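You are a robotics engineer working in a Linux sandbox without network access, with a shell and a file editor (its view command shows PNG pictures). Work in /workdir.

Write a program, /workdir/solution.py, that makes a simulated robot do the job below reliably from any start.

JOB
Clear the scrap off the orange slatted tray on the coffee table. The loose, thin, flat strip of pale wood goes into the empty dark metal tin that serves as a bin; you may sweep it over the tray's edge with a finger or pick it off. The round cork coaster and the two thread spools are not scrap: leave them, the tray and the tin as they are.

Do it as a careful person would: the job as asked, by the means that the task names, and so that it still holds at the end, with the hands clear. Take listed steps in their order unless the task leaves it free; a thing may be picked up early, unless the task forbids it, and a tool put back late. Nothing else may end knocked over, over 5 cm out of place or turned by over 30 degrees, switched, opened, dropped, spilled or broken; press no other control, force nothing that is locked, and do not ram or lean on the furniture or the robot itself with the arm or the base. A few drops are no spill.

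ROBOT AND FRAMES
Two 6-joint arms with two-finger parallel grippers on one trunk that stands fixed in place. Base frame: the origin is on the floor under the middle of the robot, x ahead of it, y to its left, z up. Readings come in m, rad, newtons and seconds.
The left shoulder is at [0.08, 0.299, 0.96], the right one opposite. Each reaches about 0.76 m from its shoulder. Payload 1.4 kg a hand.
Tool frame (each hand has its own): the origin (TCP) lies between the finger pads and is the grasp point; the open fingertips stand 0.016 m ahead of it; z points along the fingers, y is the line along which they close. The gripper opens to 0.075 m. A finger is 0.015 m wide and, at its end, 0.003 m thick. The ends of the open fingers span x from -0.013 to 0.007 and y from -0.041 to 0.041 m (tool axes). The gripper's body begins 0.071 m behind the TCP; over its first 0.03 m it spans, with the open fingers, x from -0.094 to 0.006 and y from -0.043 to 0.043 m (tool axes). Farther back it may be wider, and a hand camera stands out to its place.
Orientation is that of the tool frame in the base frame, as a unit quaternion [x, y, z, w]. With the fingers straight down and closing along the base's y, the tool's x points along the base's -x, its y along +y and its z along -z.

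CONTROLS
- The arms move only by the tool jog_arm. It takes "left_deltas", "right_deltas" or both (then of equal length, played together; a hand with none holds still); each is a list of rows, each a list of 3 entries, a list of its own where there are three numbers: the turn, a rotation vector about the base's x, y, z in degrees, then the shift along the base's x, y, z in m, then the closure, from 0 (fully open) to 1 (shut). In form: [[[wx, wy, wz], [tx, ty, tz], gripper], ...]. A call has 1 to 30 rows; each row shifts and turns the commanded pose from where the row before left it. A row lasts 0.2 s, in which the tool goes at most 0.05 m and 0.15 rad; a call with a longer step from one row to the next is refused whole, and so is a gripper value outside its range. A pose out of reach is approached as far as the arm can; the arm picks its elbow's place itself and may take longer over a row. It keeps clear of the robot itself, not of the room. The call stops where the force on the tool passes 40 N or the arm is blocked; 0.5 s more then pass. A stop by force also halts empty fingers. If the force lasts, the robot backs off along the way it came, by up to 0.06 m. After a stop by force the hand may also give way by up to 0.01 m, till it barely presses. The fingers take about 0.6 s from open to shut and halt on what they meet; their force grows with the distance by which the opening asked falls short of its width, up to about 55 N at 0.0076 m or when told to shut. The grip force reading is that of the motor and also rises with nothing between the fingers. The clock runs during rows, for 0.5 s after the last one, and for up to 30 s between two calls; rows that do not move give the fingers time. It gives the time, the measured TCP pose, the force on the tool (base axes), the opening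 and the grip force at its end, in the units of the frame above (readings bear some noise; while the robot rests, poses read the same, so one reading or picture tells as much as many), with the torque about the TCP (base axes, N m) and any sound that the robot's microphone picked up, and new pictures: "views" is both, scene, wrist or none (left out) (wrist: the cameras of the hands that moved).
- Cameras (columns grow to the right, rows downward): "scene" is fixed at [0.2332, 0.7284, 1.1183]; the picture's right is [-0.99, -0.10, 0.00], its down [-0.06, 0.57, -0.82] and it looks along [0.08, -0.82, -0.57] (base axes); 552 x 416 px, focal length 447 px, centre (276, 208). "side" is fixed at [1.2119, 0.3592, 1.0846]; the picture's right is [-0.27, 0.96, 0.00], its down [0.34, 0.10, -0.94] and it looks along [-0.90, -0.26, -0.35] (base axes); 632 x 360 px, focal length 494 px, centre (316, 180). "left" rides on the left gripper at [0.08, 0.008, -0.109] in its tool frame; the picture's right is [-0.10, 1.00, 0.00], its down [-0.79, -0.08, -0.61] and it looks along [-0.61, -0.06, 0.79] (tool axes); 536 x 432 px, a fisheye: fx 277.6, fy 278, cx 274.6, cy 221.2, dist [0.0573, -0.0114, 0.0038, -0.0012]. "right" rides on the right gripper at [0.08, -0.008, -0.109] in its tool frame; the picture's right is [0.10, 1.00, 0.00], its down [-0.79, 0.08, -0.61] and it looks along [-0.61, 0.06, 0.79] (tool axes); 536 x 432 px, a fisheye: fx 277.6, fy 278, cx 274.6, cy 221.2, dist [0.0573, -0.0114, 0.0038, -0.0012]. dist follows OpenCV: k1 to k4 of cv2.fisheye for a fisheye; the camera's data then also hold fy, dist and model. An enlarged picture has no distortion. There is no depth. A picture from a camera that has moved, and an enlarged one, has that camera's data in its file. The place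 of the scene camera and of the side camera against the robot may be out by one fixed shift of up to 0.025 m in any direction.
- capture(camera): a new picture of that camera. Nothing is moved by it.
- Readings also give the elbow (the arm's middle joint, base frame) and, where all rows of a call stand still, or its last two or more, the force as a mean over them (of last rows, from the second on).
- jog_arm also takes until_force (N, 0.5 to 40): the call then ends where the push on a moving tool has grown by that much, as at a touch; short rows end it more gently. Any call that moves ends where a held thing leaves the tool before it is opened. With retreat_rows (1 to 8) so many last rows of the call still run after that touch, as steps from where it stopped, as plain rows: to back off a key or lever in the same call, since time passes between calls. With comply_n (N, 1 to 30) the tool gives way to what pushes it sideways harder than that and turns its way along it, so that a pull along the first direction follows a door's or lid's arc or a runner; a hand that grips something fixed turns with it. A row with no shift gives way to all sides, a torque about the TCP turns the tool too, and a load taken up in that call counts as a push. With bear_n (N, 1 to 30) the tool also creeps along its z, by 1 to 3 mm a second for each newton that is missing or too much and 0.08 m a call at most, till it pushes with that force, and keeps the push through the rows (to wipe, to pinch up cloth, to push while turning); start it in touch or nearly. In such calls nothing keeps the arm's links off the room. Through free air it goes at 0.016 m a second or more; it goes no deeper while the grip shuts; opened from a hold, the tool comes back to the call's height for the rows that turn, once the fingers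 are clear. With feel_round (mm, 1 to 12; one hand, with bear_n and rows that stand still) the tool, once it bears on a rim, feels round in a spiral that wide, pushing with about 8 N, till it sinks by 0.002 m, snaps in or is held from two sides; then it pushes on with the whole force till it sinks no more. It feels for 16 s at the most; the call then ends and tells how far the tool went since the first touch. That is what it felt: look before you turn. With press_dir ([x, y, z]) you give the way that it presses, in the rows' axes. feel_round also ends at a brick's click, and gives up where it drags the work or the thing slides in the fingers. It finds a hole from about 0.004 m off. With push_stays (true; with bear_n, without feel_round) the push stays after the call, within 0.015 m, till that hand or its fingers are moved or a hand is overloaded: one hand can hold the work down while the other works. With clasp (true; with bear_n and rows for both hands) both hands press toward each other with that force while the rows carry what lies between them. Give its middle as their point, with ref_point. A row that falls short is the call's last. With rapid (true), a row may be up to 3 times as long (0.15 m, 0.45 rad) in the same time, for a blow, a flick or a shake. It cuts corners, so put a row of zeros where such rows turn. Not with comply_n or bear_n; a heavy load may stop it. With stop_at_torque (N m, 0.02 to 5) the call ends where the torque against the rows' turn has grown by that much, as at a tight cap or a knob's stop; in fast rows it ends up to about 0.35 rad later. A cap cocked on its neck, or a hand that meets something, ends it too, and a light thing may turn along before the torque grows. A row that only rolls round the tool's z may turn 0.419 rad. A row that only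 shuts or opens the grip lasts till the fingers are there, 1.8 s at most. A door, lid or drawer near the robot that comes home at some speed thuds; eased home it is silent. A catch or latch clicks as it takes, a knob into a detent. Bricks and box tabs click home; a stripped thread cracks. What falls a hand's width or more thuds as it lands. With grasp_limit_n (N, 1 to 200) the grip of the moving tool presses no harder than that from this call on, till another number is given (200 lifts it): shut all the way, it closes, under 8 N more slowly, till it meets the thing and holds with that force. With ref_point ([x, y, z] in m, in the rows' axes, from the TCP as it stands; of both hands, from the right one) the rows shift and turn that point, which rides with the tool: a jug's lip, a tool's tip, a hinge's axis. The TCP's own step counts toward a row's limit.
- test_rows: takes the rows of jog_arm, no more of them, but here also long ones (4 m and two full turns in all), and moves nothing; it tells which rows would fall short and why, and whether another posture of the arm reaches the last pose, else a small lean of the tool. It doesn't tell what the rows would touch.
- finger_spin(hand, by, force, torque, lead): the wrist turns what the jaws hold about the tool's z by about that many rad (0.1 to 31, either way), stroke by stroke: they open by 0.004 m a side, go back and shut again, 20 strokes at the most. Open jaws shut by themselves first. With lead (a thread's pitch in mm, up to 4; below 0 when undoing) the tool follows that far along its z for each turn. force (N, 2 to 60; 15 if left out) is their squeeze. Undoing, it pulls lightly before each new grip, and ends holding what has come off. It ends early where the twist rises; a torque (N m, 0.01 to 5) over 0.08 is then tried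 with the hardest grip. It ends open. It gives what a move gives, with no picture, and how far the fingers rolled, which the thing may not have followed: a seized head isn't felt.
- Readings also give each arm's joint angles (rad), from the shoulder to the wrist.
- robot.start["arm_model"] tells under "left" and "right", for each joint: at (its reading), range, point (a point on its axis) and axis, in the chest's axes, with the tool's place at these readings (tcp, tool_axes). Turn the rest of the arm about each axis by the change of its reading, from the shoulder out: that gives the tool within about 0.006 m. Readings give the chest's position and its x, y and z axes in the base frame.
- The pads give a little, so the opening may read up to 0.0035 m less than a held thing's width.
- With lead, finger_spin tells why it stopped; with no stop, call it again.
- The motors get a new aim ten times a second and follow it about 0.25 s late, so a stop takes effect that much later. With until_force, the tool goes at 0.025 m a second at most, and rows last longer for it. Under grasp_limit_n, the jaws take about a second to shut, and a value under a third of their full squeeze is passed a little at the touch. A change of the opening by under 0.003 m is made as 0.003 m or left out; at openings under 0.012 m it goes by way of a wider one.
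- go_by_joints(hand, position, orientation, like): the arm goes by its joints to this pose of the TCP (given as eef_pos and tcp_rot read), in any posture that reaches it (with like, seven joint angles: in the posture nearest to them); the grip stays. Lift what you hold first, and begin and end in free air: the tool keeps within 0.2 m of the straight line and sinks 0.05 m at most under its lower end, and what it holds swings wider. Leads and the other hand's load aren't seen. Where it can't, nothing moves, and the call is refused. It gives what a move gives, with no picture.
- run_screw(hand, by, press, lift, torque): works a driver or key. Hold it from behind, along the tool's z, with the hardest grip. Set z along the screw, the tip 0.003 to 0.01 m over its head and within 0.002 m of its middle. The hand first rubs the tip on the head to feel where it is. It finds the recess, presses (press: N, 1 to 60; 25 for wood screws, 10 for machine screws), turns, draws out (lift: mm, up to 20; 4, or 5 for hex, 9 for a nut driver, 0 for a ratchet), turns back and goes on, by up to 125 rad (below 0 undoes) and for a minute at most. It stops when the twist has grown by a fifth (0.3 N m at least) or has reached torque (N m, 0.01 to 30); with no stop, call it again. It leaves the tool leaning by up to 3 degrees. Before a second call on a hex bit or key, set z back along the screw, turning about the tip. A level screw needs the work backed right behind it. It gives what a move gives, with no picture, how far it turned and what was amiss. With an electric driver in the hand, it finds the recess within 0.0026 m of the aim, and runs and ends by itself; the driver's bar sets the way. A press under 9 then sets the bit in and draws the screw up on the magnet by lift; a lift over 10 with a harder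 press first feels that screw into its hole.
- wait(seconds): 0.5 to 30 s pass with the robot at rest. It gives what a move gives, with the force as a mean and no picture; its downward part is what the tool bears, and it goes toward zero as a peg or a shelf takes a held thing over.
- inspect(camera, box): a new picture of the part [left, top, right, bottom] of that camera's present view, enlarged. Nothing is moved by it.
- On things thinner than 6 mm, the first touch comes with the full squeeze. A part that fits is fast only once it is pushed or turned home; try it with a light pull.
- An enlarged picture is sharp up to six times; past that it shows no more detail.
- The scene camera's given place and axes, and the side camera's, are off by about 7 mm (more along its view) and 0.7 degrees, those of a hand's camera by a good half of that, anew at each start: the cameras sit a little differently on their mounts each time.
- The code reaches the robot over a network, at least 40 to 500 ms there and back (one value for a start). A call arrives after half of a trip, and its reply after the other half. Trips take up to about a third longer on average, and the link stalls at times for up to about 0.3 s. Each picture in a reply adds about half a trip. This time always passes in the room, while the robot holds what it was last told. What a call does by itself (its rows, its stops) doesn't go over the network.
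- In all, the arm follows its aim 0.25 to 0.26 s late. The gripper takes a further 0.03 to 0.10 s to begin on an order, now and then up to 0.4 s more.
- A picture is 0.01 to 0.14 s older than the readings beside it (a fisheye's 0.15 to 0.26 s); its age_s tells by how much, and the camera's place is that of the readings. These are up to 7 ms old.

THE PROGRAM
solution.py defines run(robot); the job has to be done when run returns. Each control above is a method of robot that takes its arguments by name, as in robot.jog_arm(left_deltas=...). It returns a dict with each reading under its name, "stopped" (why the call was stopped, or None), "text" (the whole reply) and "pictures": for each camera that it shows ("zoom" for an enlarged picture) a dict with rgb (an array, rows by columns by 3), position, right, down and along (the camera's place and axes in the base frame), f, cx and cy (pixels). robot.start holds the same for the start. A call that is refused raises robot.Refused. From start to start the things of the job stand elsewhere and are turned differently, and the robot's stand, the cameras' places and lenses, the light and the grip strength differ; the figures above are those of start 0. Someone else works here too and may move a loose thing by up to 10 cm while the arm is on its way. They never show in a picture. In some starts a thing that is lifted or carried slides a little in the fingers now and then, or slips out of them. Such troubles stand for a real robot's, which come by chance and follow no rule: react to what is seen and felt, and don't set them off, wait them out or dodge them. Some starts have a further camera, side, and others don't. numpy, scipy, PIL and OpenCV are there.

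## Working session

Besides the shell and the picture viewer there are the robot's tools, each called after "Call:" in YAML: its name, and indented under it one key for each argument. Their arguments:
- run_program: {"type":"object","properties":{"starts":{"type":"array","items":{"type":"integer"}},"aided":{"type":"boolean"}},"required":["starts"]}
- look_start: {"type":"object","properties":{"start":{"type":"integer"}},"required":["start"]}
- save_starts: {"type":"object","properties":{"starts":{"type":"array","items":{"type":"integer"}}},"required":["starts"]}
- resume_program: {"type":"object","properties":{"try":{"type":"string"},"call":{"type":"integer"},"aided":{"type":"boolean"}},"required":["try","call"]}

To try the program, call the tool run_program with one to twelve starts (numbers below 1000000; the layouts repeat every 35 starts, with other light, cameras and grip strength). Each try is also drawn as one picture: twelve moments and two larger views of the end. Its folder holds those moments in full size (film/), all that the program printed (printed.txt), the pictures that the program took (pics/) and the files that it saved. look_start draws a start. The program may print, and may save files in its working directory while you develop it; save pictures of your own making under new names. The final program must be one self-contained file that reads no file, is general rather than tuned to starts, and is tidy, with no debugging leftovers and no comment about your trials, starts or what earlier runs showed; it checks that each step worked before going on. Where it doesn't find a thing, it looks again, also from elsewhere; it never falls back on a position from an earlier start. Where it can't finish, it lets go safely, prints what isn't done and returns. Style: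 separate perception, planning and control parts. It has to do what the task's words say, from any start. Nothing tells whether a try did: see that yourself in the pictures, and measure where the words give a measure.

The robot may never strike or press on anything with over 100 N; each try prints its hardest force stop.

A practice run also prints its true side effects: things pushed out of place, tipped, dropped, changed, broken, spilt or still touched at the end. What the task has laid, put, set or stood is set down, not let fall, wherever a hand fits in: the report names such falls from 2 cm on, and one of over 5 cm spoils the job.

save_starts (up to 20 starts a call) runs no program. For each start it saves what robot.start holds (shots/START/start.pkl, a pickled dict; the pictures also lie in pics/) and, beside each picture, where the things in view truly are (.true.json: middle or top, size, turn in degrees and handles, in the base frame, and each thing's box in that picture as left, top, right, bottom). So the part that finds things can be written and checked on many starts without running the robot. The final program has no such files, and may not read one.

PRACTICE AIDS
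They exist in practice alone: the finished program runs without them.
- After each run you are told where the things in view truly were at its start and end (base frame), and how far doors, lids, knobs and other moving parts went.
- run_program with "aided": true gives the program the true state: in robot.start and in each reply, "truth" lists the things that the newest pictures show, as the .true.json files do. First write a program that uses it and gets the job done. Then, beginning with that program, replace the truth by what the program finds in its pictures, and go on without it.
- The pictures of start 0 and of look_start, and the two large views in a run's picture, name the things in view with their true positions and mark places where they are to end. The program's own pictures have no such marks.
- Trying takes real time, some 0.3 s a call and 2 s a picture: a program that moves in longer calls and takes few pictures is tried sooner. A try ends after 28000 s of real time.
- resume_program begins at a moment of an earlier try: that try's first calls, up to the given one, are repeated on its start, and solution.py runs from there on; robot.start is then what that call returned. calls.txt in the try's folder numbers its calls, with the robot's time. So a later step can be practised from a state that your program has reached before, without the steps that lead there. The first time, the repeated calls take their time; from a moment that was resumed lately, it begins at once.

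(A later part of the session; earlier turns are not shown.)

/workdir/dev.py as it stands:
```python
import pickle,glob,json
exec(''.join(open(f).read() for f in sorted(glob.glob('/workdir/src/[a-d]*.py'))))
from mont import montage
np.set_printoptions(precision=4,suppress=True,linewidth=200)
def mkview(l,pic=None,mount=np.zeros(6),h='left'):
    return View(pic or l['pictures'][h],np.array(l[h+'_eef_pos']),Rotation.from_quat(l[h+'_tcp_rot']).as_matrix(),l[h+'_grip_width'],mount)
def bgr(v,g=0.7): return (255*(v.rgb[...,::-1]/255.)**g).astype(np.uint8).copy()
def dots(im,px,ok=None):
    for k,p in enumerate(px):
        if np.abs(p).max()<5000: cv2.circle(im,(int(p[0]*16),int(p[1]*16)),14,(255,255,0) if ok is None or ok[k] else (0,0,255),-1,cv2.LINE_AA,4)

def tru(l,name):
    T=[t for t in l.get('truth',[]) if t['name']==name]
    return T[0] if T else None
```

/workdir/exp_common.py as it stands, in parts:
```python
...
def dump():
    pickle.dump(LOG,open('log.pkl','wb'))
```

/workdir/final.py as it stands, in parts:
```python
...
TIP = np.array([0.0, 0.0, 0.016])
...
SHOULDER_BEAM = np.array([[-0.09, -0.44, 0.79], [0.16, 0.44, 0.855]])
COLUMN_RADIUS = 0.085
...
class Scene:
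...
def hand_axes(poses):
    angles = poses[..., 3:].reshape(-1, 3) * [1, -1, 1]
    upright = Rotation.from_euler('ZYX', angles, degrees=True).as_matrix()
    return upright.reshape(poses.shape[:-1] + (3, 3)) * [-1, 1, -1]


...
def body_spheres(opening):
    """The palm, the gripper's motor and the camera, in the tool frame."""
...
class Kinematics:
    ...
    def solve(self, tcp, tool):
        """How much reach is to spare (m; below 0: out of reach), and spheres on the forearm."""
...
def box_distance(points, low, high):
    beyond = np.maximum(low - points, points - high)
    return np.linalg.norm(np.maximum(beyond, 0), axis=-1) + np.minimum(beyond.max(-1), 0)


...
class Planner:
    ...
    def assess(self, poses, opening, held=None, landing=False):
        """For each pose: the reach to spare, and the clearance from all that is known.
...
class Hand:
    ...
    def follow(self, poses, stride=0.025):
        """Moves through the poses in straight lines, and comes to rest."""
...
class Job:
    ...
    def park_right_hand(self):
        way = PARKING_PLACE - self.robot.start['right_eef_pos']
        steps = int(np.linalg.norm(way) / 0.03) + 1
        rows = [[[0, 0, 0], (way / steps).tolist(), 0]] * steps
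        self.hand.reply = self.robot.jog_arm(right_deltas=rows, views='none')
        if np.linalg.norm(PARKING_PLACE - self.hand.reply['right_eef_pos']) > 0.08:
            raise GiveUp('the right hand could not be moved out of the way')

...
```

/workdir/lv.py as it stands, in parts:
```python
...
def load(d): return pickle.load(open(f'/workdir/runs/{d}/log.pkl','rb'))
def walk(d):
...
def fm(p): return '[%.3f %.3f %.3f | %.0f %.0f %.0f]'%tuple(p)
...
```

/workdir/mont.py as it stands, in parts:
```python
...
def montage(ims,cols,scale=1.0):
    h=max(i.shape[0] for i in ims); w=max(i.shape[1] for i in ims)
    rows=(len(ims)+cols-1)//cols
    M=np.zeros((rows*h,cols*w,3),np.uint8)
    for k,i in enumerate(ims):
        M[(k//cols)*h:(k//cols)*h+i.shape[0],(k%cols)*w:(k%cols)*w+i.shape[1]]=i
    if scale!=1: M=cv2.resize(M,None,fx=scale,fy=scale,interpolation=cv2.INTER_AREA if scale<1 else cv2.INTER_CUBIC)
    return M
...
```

View /workdir/v/a.png

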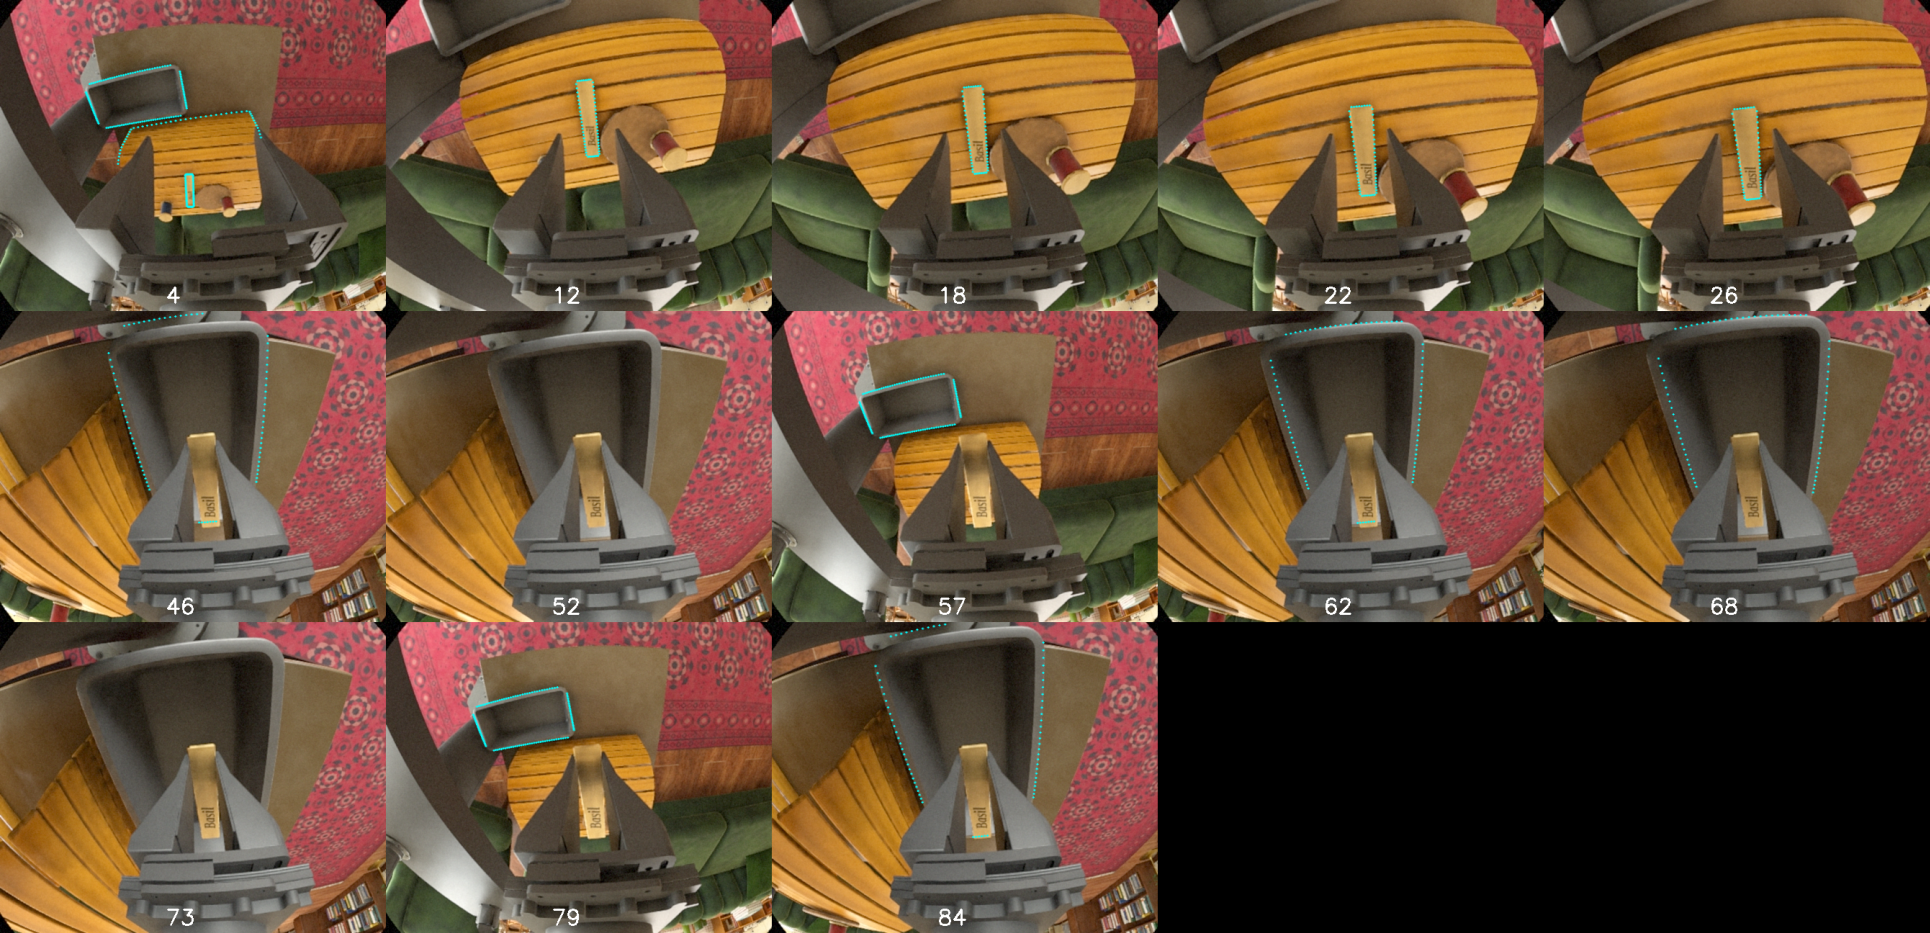

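```bash
cd /workdir; python - <<'E'
from lv import *
L=load('006_start3')
for i in (83,87,88,89,90,72): print(i,L[i][1][1]['text'].replace('\n',' | ')[:600],'\n')
E
python lv.py 006_start16 0 92 | cut -c1-200
```

```text
83 t: 104.2 | left_eef_pos: [0.1773, 0.097, 0.6042] | left_tcp_rot: [-0.017, 1.0, 0.008, 0.022] | left_wrist_force: [0.9, 0.1, -1.3] | left_mean force: [1.03, -0.17, -0.03] | left_ft_torque: [-0.01, 0.0, -0.07] | left_grip_width: 0.0175 | left_grip_force: 16.4 | left_joint angles: [0.923, 1.019, 0.0, 2.325, -0.218, 1.614, 0.956] | left_elbow: [0.207, 0.1049, 1.0979] | right_eef_pos: [0.2956, -0.4162, 0.9383] | right_tcp_rot: [0.001, 1.0, -0.004, -0.001] | right_wrist_force: [0.1, 0.7, -1.3] | right_mean force: [-0.27, 0.22, -1.61] | right_ft_torque: [-0.08, -0.04, -0.08] | right_grip_width: 0.075 

87 t: 105.7 | left_eef_pos: [0.1769, 0.0972, 0.6041] | left_tcp_rot: [-0.019, 1.0, 0.006, 0.023] | left_wrist_force: [1.8, -0.6, 1.1] | left_ft_torque: [0.0, 0.02, -0.06] | left_grip_width: 0.0175 | left_grip_force: 16.0 | left_joint angles: [0.923, 1.019, 0.0, 2.33, -0.225, 1.614, 0.963] | left_elbow: [0.208, 0.1049, 1.098] | left hand out of reach, approached as far as the arm can: row 1 (row 1: the arm would meet the robot's body; short by 0.009 m and 0.017 rad) | right_eef_pos: [0.2956, -0.4162, 0.9383] | right_tcp_rot: [0.001, 1.0, -0.004, -0.001] | right_wrist_force: [0.2, 0.8, -2.5] | righ 

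88 t: 106.6 | left_eef_pos: [0.1769, 0.0972, 0.6041] | left_tcp_rot: [-0.019, 1.0, 0.006, 0.023] | left_wrist_force: [1.3, -1.1, 0.7] | left_ft_torque: [0.01, 0.02, -0.02] | left_grip_width: 0.0175 | left_grip_force: 16.4 | left_joint angles: [0.923, 1.019, 0.0, 2.33, -0.225, 1.614, 0.963] | left_elbow: [0.208, 0.1049, 1.098] | left hand out of reach, approached as far as the arm can: row 1 (row 1: the arm would meet the robot's body; short by 0.009 m and 0.017 rad) | right_eef_pos: [0.2956, -0.4162, 0.9383] | right_tcp_rot: [0.001, 1.0, -0.004, -0.001] | right_wrist_force: [-0.9, 0.4, -1.8] | ri 

89 t: 107.5 | left_eef_pos: [0.1769, 0.0972, 0.6041] | left_tcp_rot: [-0.019, 1.0, 0.006, 0.023] | left_wrist_force: [1.2, -0.2, 0.8] | left_ft_torque: [0.05, 0.03, -0.03] | left_grip_width: 0.0175 | left_grip_force: 15.9 | left_joint angles: [0.923, 1.019, 0.0, 2.33, -0.225, 1.614, 0.963] | left_elbow: [0.208, 0.1049, 1.098] | left hand out of reach, approached as far as the arm can: row 1 (row 1: the arm would meet the robot's body; short by 0.01 m and 0.017 rad) | right_eef_pos: [0.2956, -0.4162, 0.9383] | right_tcp_rot: [0.001, 1.0, -0.004, -0.001] | right_wrist_force: [0.3, -0.1, -2.6] | rig 

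90 t: 108.4 | left_eef_pos: [0.1758, 0.0976, 0.6033] | left_tcp_rot: [-0.02, 1.0, 0.006, 0.023] | left_wrist_force: [-0.1, 0.6, 2.6] | left_ft_torque: [0.05, 0.02, -0.04] | left_grip_width: 0.0175 | left_grip_force: 16.3 | left_joint angles: [0.927, 1.023, 0.0, 2.33, -0.227, 1.614, 0.967] | left_elbow: [0.207, 0.1039, 1.0971] | left hand out of reach, approached as far as the arm can: row 1 (row 1: the arm would meet the robot's body; short by 0.006 m and 0.0 rad) | right_eef_pos: [0.2956, -0.4162, 0.9383] | right_tcp_rot: [0.001, 1.0, -0.004, -0.001] | right_wrist_force: [0.0, 0.7, -2.1] | right 

72 t: 83.4 | left_eef_pos: [0.1712, 0.1029, 0.5653] | left_tcp_rot: [-0.023, 1.0, 0.009, 0.003] | left_wrist_force: [-0.6, 0.4, 2.4] | left_mean force: [-0.43, 0.44, 3.25] | left_ft_torque: [0.0, 0.05, 0.05] | left_grip_width: 0.0175 | left_grip_force: 16.0 | left_joint angles: [0.909, 1.192, 0.0, 2.244, -0.283, 1.587, 0.955] | left_elbow: [0.223, 0.0911, 1.058] | right_eef_pos: [0.2956, -0.4162, 0.9383] | right_tcp_rot: [0.001, 1.0, -0.004, -0.001] | right_wrist_force: [0.9, 1.5, -1.4] | right_mean force: [0.15, 0.26, -1.78] | right_ft_torque: [-0.07, -0.01, -0.05] | right_grip_width: 0.075 | ri 

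1 jog 1 [0. 0. 0.] -> [0.373 0.133 0.898 | -0 0 0] w 0.075 F [-0.9, 0.4, -0.7] 
2     route [0.375 0.149 0.899 | -30 0 0] [0.378 0.164 0.899 | -60 0 0] [0.380 0.180 0.900 | -90 0 0]
3 jog 23 [ 6.9 47.1  1.7] -> [0.379 0.179 0.898 | -90 -0 -1] w 0.075 F [4.44, -2.44, 0.58] 
5     find_tin [0.539 0.068 0.549] 163.8
6     find_tray [ 0.467 -0.189  0.669] 2.3
7     find_strip [ 0.454 -0.168  0.664] 87.2
8 jog 3 [0. 0. 0.] -> [0.379 0.179 0.898 | -90 -0 -0] w 0.038 F [1.94, -0.51, 0.09] 
9     grip {'place': array([0.04, 0.  , 0.  ]), 'angles': array([180.   ,  36.514,   0.   ])}
10     route [0.401 0.079 0.855 | -91 14 -1] [0.427 -0.016 0.807 | -91 24 2] [0.456 -0.128 0.749 | -93 37 0]
11 jog 15 [  76.5 -297.8 -152.6] -> [0.460 -0.125 0.758 | -93 36 2] w 0.038 F [-6.97, 6.56, 1.38] 
12 jog 3 [-3.7 -2.8 -8.8] -> [0.455 -0.129 0.748 | -93 37 -0] w 0.038 F [-7.65, 6.91, 1.26] 
14     mount [-4.7  0.   1.5 -0.  -0.1  0.1] 0.1
15     follow_strip [ 0.431 -0.169  0.684] 88.3
16     grip {'place': array([0.04, 0.  , 0.  ]), 'angles': array([180.   ,  30.605,   0.   ])}
17 jog 4 [-22.5  -1.3  20.3] -> [0.426 -0.126 0.749 | -91 30 -2] w 0.038 F [2.41, -1.6, -3.05] 
18 jog 4 [ 5.8 -2.6 18.3] -> [0.433 -0.131 0.770 | -92 31 -0] w 0.038 F [2.78, -2.27, -2.36] 
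19 jog 6 [ -0.5   2.  -38. ] -> [0.437 -0.134 0.753 | -93 32 2] w 0.038 F [-0.84, 0.82, 2.61] 
21     mount [-3.2 -3.2  3.5 -0.1 -0.2  0.1] 0.1
22     follow_strip [ 0.431 -0.169  0.683] 88.1
23 jog 6 [ -4.2   4.3 -47.2] -> [0.431 -0.128 0.700 | -92 30 -0] w 0.038 F [-6.86, 6.13, 2.62] 
25     mount [ 3.6  1.2 -1.7 -0.2 -0.1 -0. ] 0.64
26     follow_strip [ 0.435 -0.16   0.683] 88.1
27 jog 3 [ 4.4  8.1 -3. ] -> [0.433 -0.121 0.690 | -92 30 -0] w 0.038 F [4.98, -5.67, -1.48] 
29     mount [ 3.1  0.7 -2.2 -0.4 -0.2 -0.2] 0.7
30     follow_strip [ 0.437 -0.157  0.683] 88.4
31 jog 3 [5.8 3.4 6.7] -> [0.437 -0.115 0.690 | -91 30 -1] w 0.038 F [3.77, -4.03, -2.51] 
33     mount [ 3.8  0.6 -2.2 -0.3 -0.2 -0.2] 0.76
34     follow_strip [ 0.438 -0.159  0.683] 88.7
35 jog 1 [ 0.  0. -3.] -> [0.438 -0.115 0.690 | -91 30 -1] w 0.038 F [0.6, -1.1, -1.1] 
36 jog 1 [ 0.  0. -3.] -> [0.438 -0.115 0.690 | -91 30 -1] w 0.038 F [4.6, -5.5, -1.9] 
37 jog 1 [ 0.  0. -3.] -> [0.439 -0.116 0.690 | -91 30 -0] w 0.038 F [-4.9, 4.8, 2.7] 
38 jog 1 [ 0.  0. -3.] -> [0.441 -0.118 0.690 | -92 31 0] w 0.038 F [3.3, -3.2, -0.3] 
39 jog 1 [ 0.  0. -3.] -> [0.442 -0.118 0.690 | -92 31 1] w 0.038 F [-1.1, 1.2, 2.0] 
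40 jog 3 [0. 0. 0.] -> [0.442 -0.118 0.690 | -92 31 1] w 0.038 F [-0.4, -0.24, 1.17] 
41 jog 7 [ 0.   0.  63.7] -> [0.436 -0.112 0.734 | -91 30 -1] w 0.038 F [0.91, -1.69, -2.53] 
42 jog 4 [ 5.4 -6.1 19.9] -> [0.444 -0.120 0.757 | -92 31 1] w 0.038 F [5.48, -5.19, -2.5] 
43 jog 3 [0. 0. 0.] -> [0.443 -0.120 0.757 | -92 31 1] w 0.075 F [6.38, -5.67, -1.64] 
44     route [0.422 -0.020 0.804 | -91 21 1] [0.401 0.080 0.852 | -91 10 0] [0.380 0.180 0.900 | -90 0 0]
45 jog 14 [-63.5 291.5 145.6] -> [0.385 0.177 0.909 | -90 1 0] w 0.075 F [5.1, -2.89, 0.28] 
46 jog 3 [-4.6  3.2 -9.3] -> [0.378 0.181 0.901 | -90 0 -1] w 0.075 F [3.94, -2.35, 1.53] 
48     find_tin [0.544 0.073 0.553] 164.2
49     find_strip [ 0.455 -0.144  0.688] 87.9
50 jog 3 [0. 0. 0.] -> [0.378 0.181 0.900 | -90 -0 -0] w 0.038 F [4.07, -2.09, 0.42] 
51     grip {'place': array([0.04, 0.  , 0.  ]), 'angles': array([180.   ,  31.553,   0.   ])}
52     route [0.404 0.086 0.857 | -91 10 -0] [0.431 -0.009 0.814 | -92 21 -0] [0.457 -0.104 0.771 | -92 32 0]
53 jog 14 [  78.9 -276.3 -131.1] -> [0.458 -0.101 0.777 | -92 32 1] w 0.038 F [-7.08, 6.35, 0.69] 
55     mount [-5.6 -5.9  1.2  0.4  0.2 -0.1] 0.08
56     follow_strip [ 0.435 -0.167  0.684] 88.8
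57     grip {'place': array([0.04, 0.  , 0.  ]), 'angles': array([180.   ,  30.665,   0.   ])}
58     route [0.451 -0.109 0.774 | -92 31 1] [0.443 -0.118 0.770 | -91 31 0] [0.436 -0.127 0.767 | -91 31 0]
59 jog 5 [-22.4 -26.6 -10.8] -> [0.435 -0.130 0.767 | -91 31 -0] w 0.038 F [-7.13, 7.09, 1.11] 
60 jog 5 [  0.5   2.8 -35. ] -> [0.434 -0.127 0.731 | -91 31 -1] w 0.038 F [-4.27, 4.01, 1.6] 
62     mount [ 3.6  1.2 -1.7 -0.3 -0.2  0.1] 0.38
63     follow_strip [ 0.435 -0.161  0.685] 88.3
64 jog 4 [  2.    5.6 -22.6] -> [0.437 -0.125 0.713 | -92 31 1] w 0.038 F [-1.0, 0.06, 1.9] 
66     mount [ 3.7  1.4 -1.6 -0.1 -0.2  0.1] 0.56
67     follow_strip [ 0.437 -0.159  0.684] 88.4
68 jog 4 [  1.1   5.8 -15.1] -> [0.438 -0.118 0.695 | -92 31 0] w 0.038 F [-5.45, 4.65, 2.21] 
70     mount [ 3.9  0.6 -2.7 -0.2 -0.  -0.2] 0.68
71     follow_strip [ 0.437 -0.158  0.683] 88.7
72 jog 1 [ 0.  0. -3.] -> [0.437 -0.117 0.691 | -91 30 -0] w 0.038 F [-5.4, 4.4, 2.2] 
73 jog 1 [ 0.  0. -3.] -> [0.436 -0.116 0.687 | -91 30 -0] w 0.038 F [-6.6, 4.3, 2.3] 
74 jog 1 [ 0.  0. -3.] -> [0.436 -0.116 0.684 | -91 30 -0] w 0.038 F [-5.4, 4.7, 2.1] 
75 jog 1 [ 0.  0. -3.] -> [0.437 -0.117 0.683 | -91 30 -0] w 0.038 F [-0.1, 0.1, 0.9] 
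76 jog 1 [ 0.  0. -3.] -> [0.437 -0.117 0.680 | -91 30 -0] w 0.038 F [-4.2, 3.4, 1.8] 
77 jog 1 [ 0.  0. -3.] -> [0.436 -0.116 0.675 | -91 30 -0] w 0.038 F [-5.2, 4.1, 2.4] 
78 jog 1 [ 0.  0. -3.] -> [0.436 -0.116 0.672 | -91 30 -1] w 0.038 F [-1.3, 0.6, 0.1] 
79 jog 1 [ 0.  0. -3.] -> [0.436 -0.116 0.671 | -91 30 -0] w 0.038 F [-4.3, 3.4, 2.6] 
80 jog 1 [ 0.  0. -3.] -> [0.436 -0.116 0.671 | -91 30 -0] w 0.038 F [-6.6, 5.5, 4.2] 
81 jog 4 [0. 0. 0.] -> [0.440 -0.118 0.672 | -91 31 0] w 0.0175 F [-4.36, 3.83, 3.47] 
82 jog 8 [ 0.  0. 30.] -> [0.436 -0.114 0.682 | -91 30 -1] w 0.0175 F [4.33, -4.07, -3.21] 
83 jog 8 [ 1.9 -3.9 85.4] -> [0.437 -0.116 0.764 | -91 30 -1] w 0.0175 F [0.3, 0.23, -3.0] 
84     placing {'place': array([ 0.046,  0.007, -0.066]), 'angles': array([183.836,  18.202,  -4.213])}
85     route [0.459 -0.036 0.749 | -67 35 -1] [0.481 0.021 0.685 | -40 31 -5] [0.497 0.080 0.595 | -12 18 -4]
86 jog 25 [  55.5  189.5 -167.2] -> [0.503 0.073 0.613 | -13 20 -4] w 0.0175 F [-5.68, 2.68, 3.61] 
87 jog 4 [ -5.    6.3 -18. ] -> [0.497 0.080 0.595 | -12 18 -4] w 0.0175 F [-3.64, 1.08, 2.62] 
89     find_tin [0.539 0.059 0.55 ] 164.3
90     find_tray None
91     placing {'place': array([ 0.047,  0.005, -0.066]), 'angles': array([190.667,  19.872,  -5.583])}
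```

View /workdir/v/a.png

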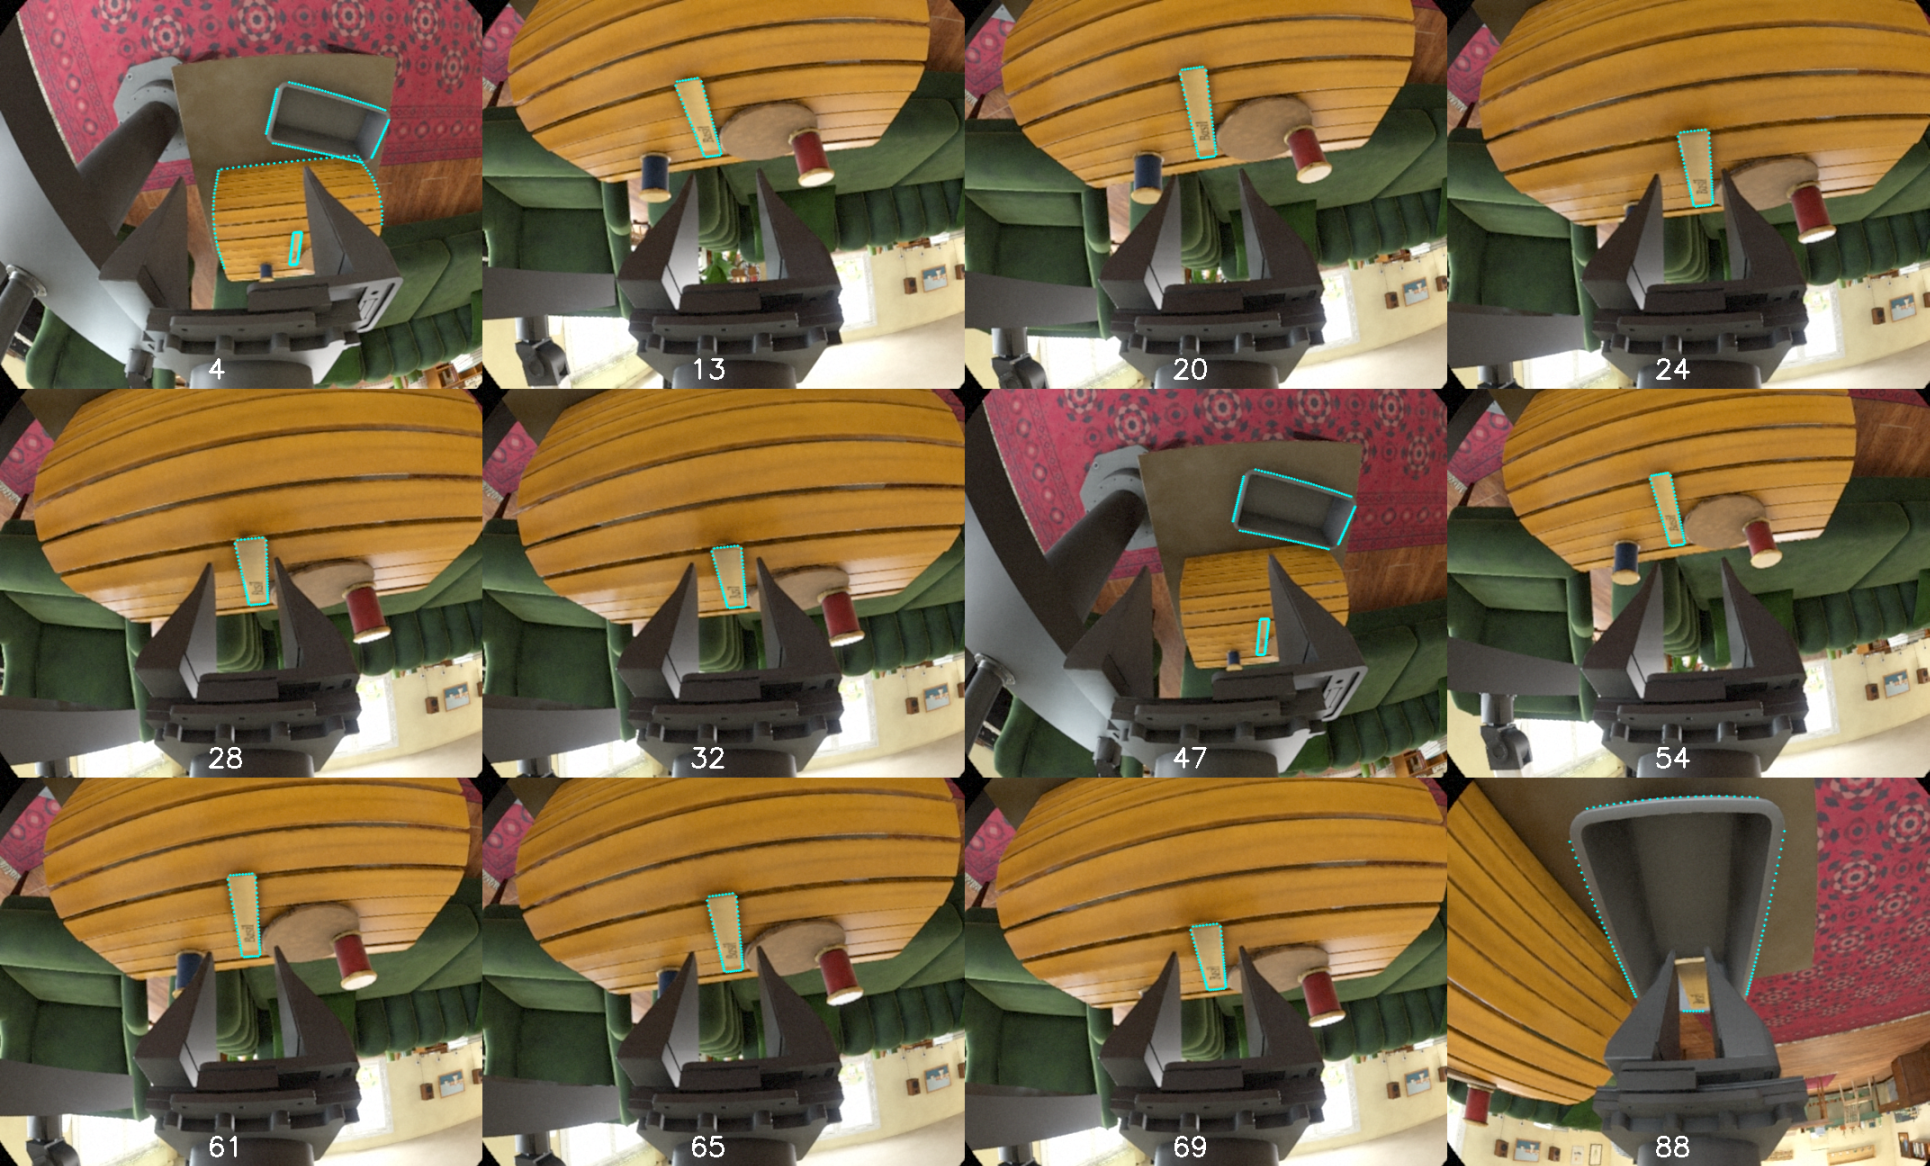

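```bash
cd /workdir; cat > /tmp/e4.py <<'E'


def run(robot):
    import pickle
    job=Job(robot); job.park_right_hand(); h=job.hand
    h.follow([np.array([.36,.15,.86,0,0,0]),np.array([.36,.15,.62,0,0,0])]) if False else None
    rng=np.random.default_rng(1); out=[]
    P=job.planner
    start=h.pose
    n=0
    while n<220:
        p=np.array([rng.uniform(.1,.3),rng.uniform(0,.25),rng.uniform(.48,.8),rng.uniform(-150,70),rng.uniform(-10,25),rng.uniform(-10,10)])
        sp,cl=P.assess(p[None],.018)
        if sp[0]<.01 or not -.015<cl[0]<.045: continue
        via=p+[.15,0,0,0,0,0]; n+=1
        path=np.array([start,via,p]); tools=Rotation.from_matrix(hand_axes(path))
        turns=(tools[1:]*tools[:-1].inv()).as_rotvec(degrees=True); shifts=np.diff(path[:,:3]-tools.apply(TIP),axis=0)
        r=robot.test_rows(left_deltas=[[a.tolist(),b.tolist(),0.76] for a,b in zip(turns,shifts)])
        out.append((p,cl[0],r['text']))
    pickle.dump((out,robot.start),open('map.pkl','wb'))
E
cat final.py /tmp/e4.py > solution.py
cat > t9.py <<'E'
from lv import *
ims=[]
for d,idx in(('006_start3',(46,52,73,84)),('006_start2',(62,70))):
  for i,n,x,v in walk(d):
    if i in idx:
        r=cv2.GaussianBlur(v.rgb,(0,0),.7)
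        f=(r[...,2]+4)/(r[...,0]+4); g=np.log(r[...,2]+8)
        ims+=[cv2.applyColorMap(np.clip((f-.2)*255,0,255).astype(np.uint8),cv2.COLORMAP_JET),cv2.applyColorMap(np.clip((g-2.8)*120,0,255).astype(np.uint8),cv2.COLORMAP_JET)]
cv2.imwrite('v/a.png',montage(ims,4,0.9))
E
python t9.py
```

```text
(no output)
```

View /workdir/v/a.png

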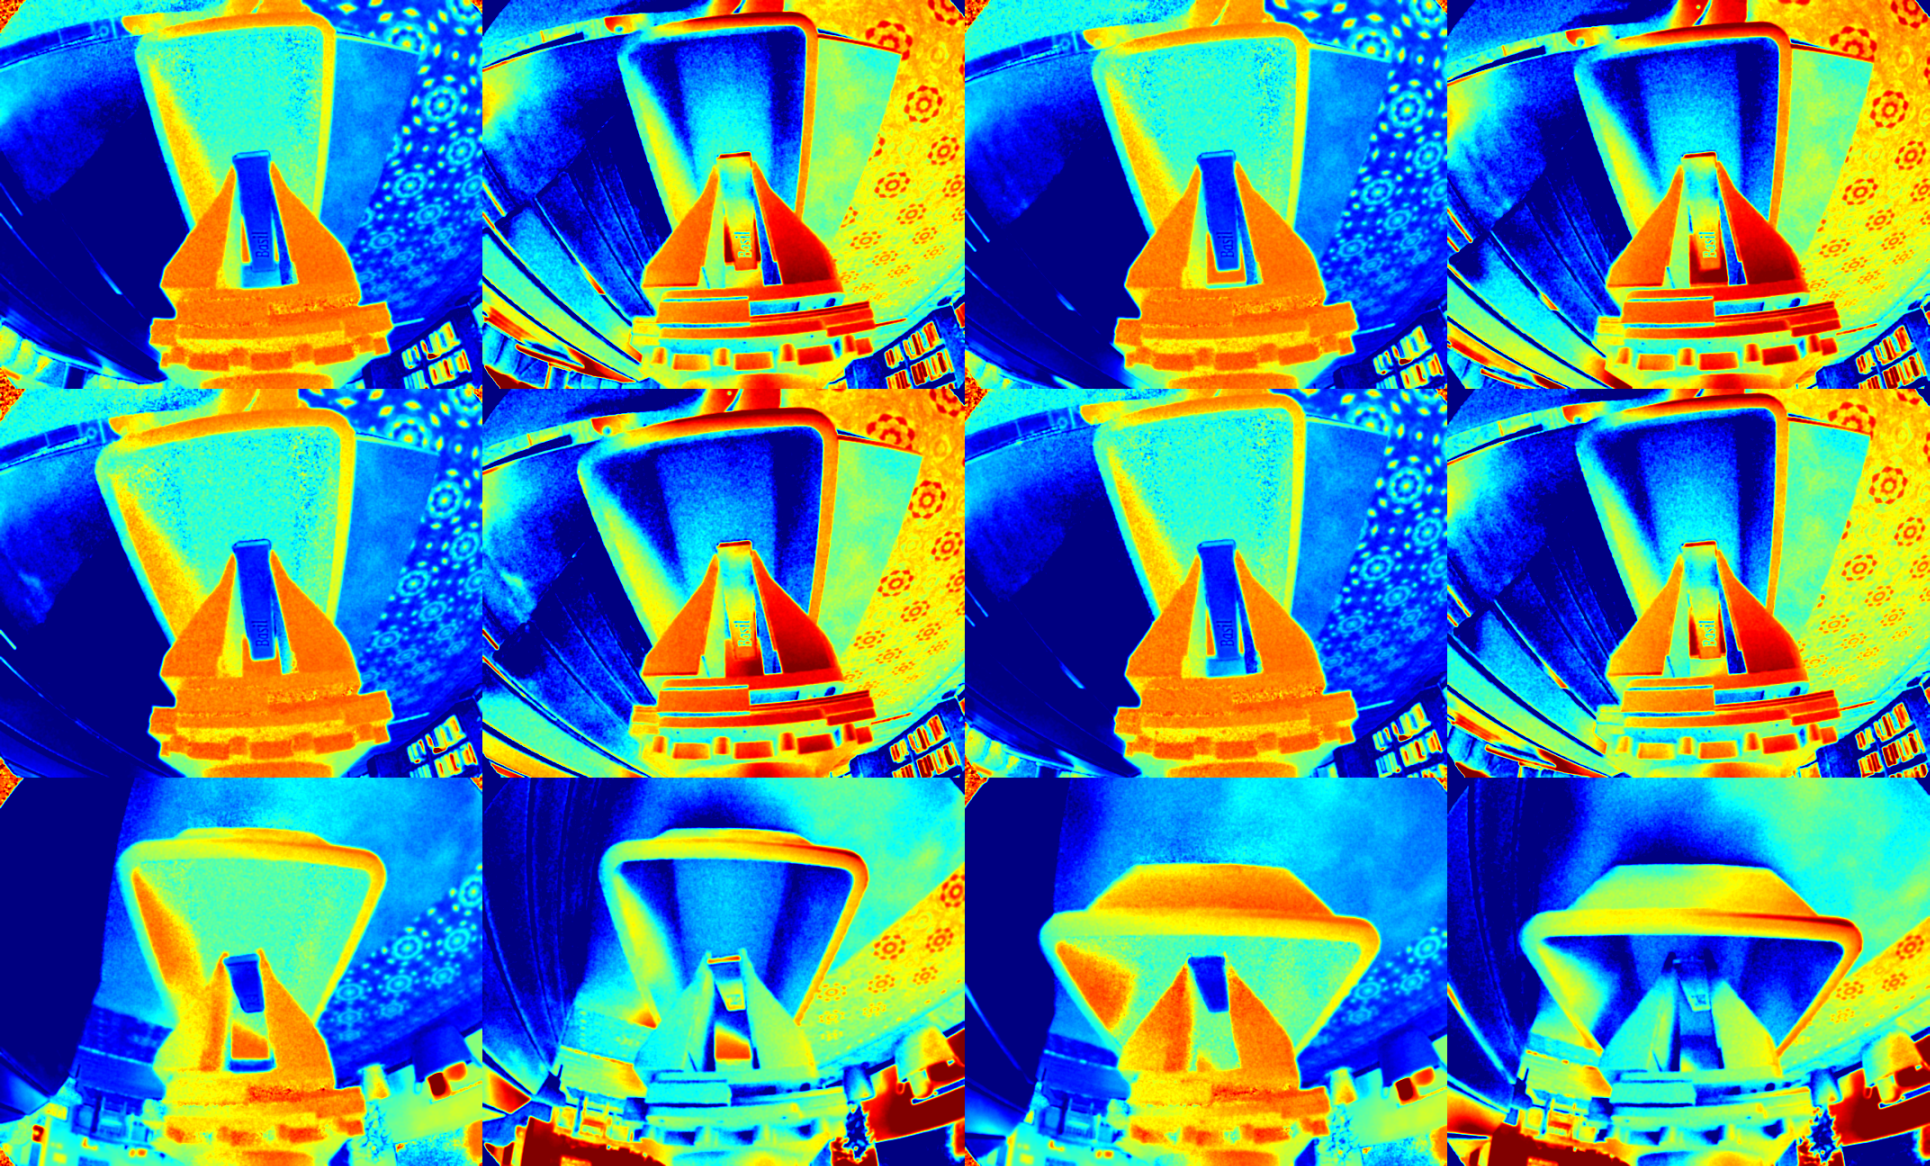

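Call:
run_program:
  starts: [3]
  aided: true

```text
start 3: the program ran to its end; ended at 41 s after 221 calls; force stops 0; side effects: none; picture: runs/007_start3/film.png
truly, at the start (base frame, m): plant label middle [0.338, -0.107, 0.675], turned 86.0 degrees; loaf tin middle [0.221, 0.095, 0.515], turned 3.0 degrees; thread spool middle [0.432, -0.15, 0.703], turned 90.0 degrees; cork coaster middle [0.395, -0.142, 0.677], turned 90.0 degrees; thread spool middle [0.27, -0.16, 0.696], turned 90.0 degrees; slatted sofa arm tray middle [0.35, -0.14, 0.577], turned -180.0 degrees; coffee table middle [0.35, -0.055, 0.242], turned 87.0 degrees
truly, at the end (base frame, m): plant label middle [0.338, -0.107, 0.675], turned 86.0 degrees; loaf tin middle [0.221, 0.095, 0.515], turned 3.0 degrees; thread spool middle [0.27, -0.16, 0.696], turned 90.0 degrees; thread spool middle [0.432, -0.15, 0.703], turned 90.0 degrees; cork coaster middle [0.395, -0.142, 0.677], turned 90.0 degrees; slatted sofa arm tray middle [0.35, -0.14, 0.577], turned -180.0 degrees
```

```bash
cd /workdir; cat > t10.py <<'E'
from lv import *
import re,collections
out,st=pickle.load(open('runs/007_start3/map.pkl','rb'))
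print(collections.Counter(re.sub(r'[\d.]+','#',t)[:150] for _,_,t in out).most_common(6))
P=Planner(st,Scene())
rows=[]
for p,c,t in out:
    tool=hand_axes(p); tcp=p[:3]-tool@TIP; sp,fore=P.arm.solve(tcp,tool); b=body_spheres(.018)
    pts=np.vstack([fore,tcp+b[:,:3]@tool.T]); r=np.r_[[.035]*6,b[:,3]]
    db=box_distance(pts,*SHOULDER_BEAM)-r; dc=np.hypot(pts[:,0],pts[:,1])-COLUMN_RADIUS-r
    ok='every row' in t or 'body' not in t
    rows.append((c,ok,db.argmin(),db.min(),dc.argmin(),dc.min(),p))
rows.sort(key=lambda r:-r[0])
print(''.join('.' if r[1] else 'X' for r in rows)); print([round(r[0],3) for r in rows[::20]])
for r in [r for r in rows if not r[1]][:25]: print('%.3f beam %d %.3f col %d %.3f'%(r[0],*r[2:6]),fm(r[6]))
print()
for r in [r for r in rows if r[1]][-15:]: print('%.3f beam %d %.3f col %d %.3f'%(r[0],*r[2:6]),fm(r[6]))
for p in ([.172,.095,.58,3,2,0],[.171,.103,.549,3,0,1]):
    p=np.array(p); tool=hand_axes(p); tcp=p[:3]-tool@TIP; sp,fore=P.arm.solve(tcp,tool); print(fore,box_distance(fore,*SHOULDER_BEAM)-.035)
E
python t10.py
```

```text
[('every row is in reach', 124), ("left hand would fall short: row # (row #: the arm would meet the robot's body; short by # m and # rad; no clear posture reaches the last pose from her", 90), ('left hand would fall short: row #, # (row #: joint # at its end (# is at the shoulder); short by # m and # rad; another posture of the arm reaches the', 3), ('left hand would fall short: row # (row #: joint # at its end (# is at the shoulder); short by # m and # rad; another posture of the arm reaches the la', 2), ('left hand would fall short: row #, # (row #: joint # at its end (# is at the shoulder); short by # m and # rad; no clear posture reaches the last pose', 1)]
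...................................................................................................XX.XX............XX.....X.X.XX.X.XX..XXXX.XXX.X.XXXX.XX.XXXX.XXXXXXXX.XXXXXXXXXXXXXXXXXXXXXXXXXXXXXXXXXXXXXXXXXXXXXXXXXXX
[np.float64(0.044), np.float64(0.037), np.float64(0.031), np.float64(0.027), np.float64(0.021), np.float64(0.013), np.float64(0.009), np.float64(0.003), np.float64(-0.004), np.float64(-0.007), np.float64(-0.012)]
0.014 beam 18 0.014 col 6 0.152 [0.217 0.210 0.712 | -70 6 -3]
0.013 beam 2 0.013 col 27 0.110 [0.249 0.169 0.623 | -8 23 7]
0.013 beam 12 0.025 col 6 0.151 [0.223 0.249 0.796 | -117 6 -1]
0.013 beam 12 0.013 col 6 0.135 [0.226 0.205 0.779 | -114 19 6]
0.010 beam 2 0.010 col 6 0.107 [0.209 0.165 0.517 | -122 24 6]
0.010 beam 2 0.010 col 27 0.167 [0.238 0.232 0.637 | 5 20 -8]
0.009 beam 3 0.009 col 27 0.012 [0.202 0.057 0.555 | 44 14 1]
0.008 beam 2 0.008 col 6 0.118 [0.172 0.212 0.590 | -97 21 -8]
0.006 beam 1 0.006 col 6 0.048 [0.238 0.045 0.607 | -149 -1 -2]
0.006 beam 18 0.018 col 18 0.132 [0.185 0.193 0.799 | -37 -7 5]
0.006 beam 6 0.006 col 6 0.079 [0.211 0.097 0.690 | -101 6 -10]
0.005 beam 2 0.005 col 6 0.122 [0.258 0.169 0.615 | -144 -4 5]
0.004 beam 6 0.004 col 6 0.079 [0.229 0.070 0.708 | -102 1 1]
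0.004 beam 2 0.004 col 27 0.088 [0.234 0.095 0.532 | -26 20 4]
0.004 beam 2 0.004 col 27 0.143 [0.190 0.232 0.497 | 9 12 -5]
0.004 beam 2 0.004 col 6 0.063 [0.212 0.148 0.532 | -120 -2 -3]
0.003 beam 2 0.003 col 27 0.105 [0.201 0.196 0.574 | 19 8 -7]
0.002 beam 3 0.002 col 6 0.036 [0.210 0.046 0.509 | -134 12 3]
0.002 beam 3 0.002 col 12 0.062 [0.188 0.012 0.558 | -102 2 -7]
0.002 beam 16 0.002 col 6 0.096 [0.213 0.185 0.782 | -98 7 5]
0.002 beam 1 0.002 col 6 0.060 [0.211 0.082 0.636 | -101 2 2]
0.001 beam 3 0.001 col 27 0.001 [0.200 0.097 0.541 | 11 17 8]
0.000 beam 19 0.000 col 27 0.061 [0.222 0.180 0.774 | 61 17 -9]
-0.000 beam 2 -0.000 col 6 0.144 [0.190 0.231 0.503 | -116 24 8]
-0.001 beam 2 -0.001 col 12 0.154 [0.177 0.220 0.587 | -48 7 -4]

0.009 beam 4 0.009 col 14 0.068 [0.188 0.018 0.516 | -92 8 -8]
0.009 beam 1 0.016 col 27 0.009 [0.238 0.031 0.644 | 20 21 -3]
0.008 beam 2 0.008 col 27 0.137 [0.248 0.223 0.509 | 16 21 -6]
0.007 beam 1 0.007 col 6 0.111 [0.225 0.173 0.647 | -82 4 9]
0.006 beam 27 0.006 col 5 0.191 [0.265 0.238 0.744 | -51 19 5]
0.005 beam 27 0.005 col 27 0.030 [0.199 0.100 0.747 | 24 1 10]
0.004 beam 27 0.004 col 27 0.145 [0.271 0.221 0.657 | 12 14 6]
0.004 beam 27 0.004 col 27 0.106 [0.300 0.066 0.752 | -17 18 3]
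0.003 beam 27 0.003 col 27 0.059 [0.204 0.032 0.648 | -31 7 -6]
0.002 beam 1 0.002 col 6 0.103 [0.208 0.155 0.654 | -83 21 2]
0.001 beam 27 0.001 col 5 0.091 [0.198 0.114 0.655 | -71 -8 1]
-0.001 beam 27 -0.001 col 27 0.033 [0.231 0.022 0.648 | 16 6 5]
-0.002 beam 1 -0.002 col 16 0.066 [0.194 0.022 0.658 | -81 19 -1]
-0.004 beam 27 -0.004 col 18 0.078 [0.195 0.074 0.665 | -68 -6 0]
-0.005 beam 2 -0.005 col 7 0.058 [0.124 0.183 0.513 | -149 24 -9]
[[0.245 0.049 0.765]
 [0.21  0.097 0.764]
 [0.209 0.098 0.838]
 [0.209 0.098 0.888]
 [0.208 0.098 0.939]
 [0.208 0.099 0.989]] [0.054 0.021 0.014 0.024 0.062 0.108]
[[0.252 0.055 0.73 ]
 [0.215 0.102 0.731]
 [0.216 0.101 0.805]
 [0.217 0.099 0.856]
 [0.219 0.097 0.906]
 [0.221 0.095 0.956]] [0.075 0.046 0.021 0.022 0.043 0.083]
```

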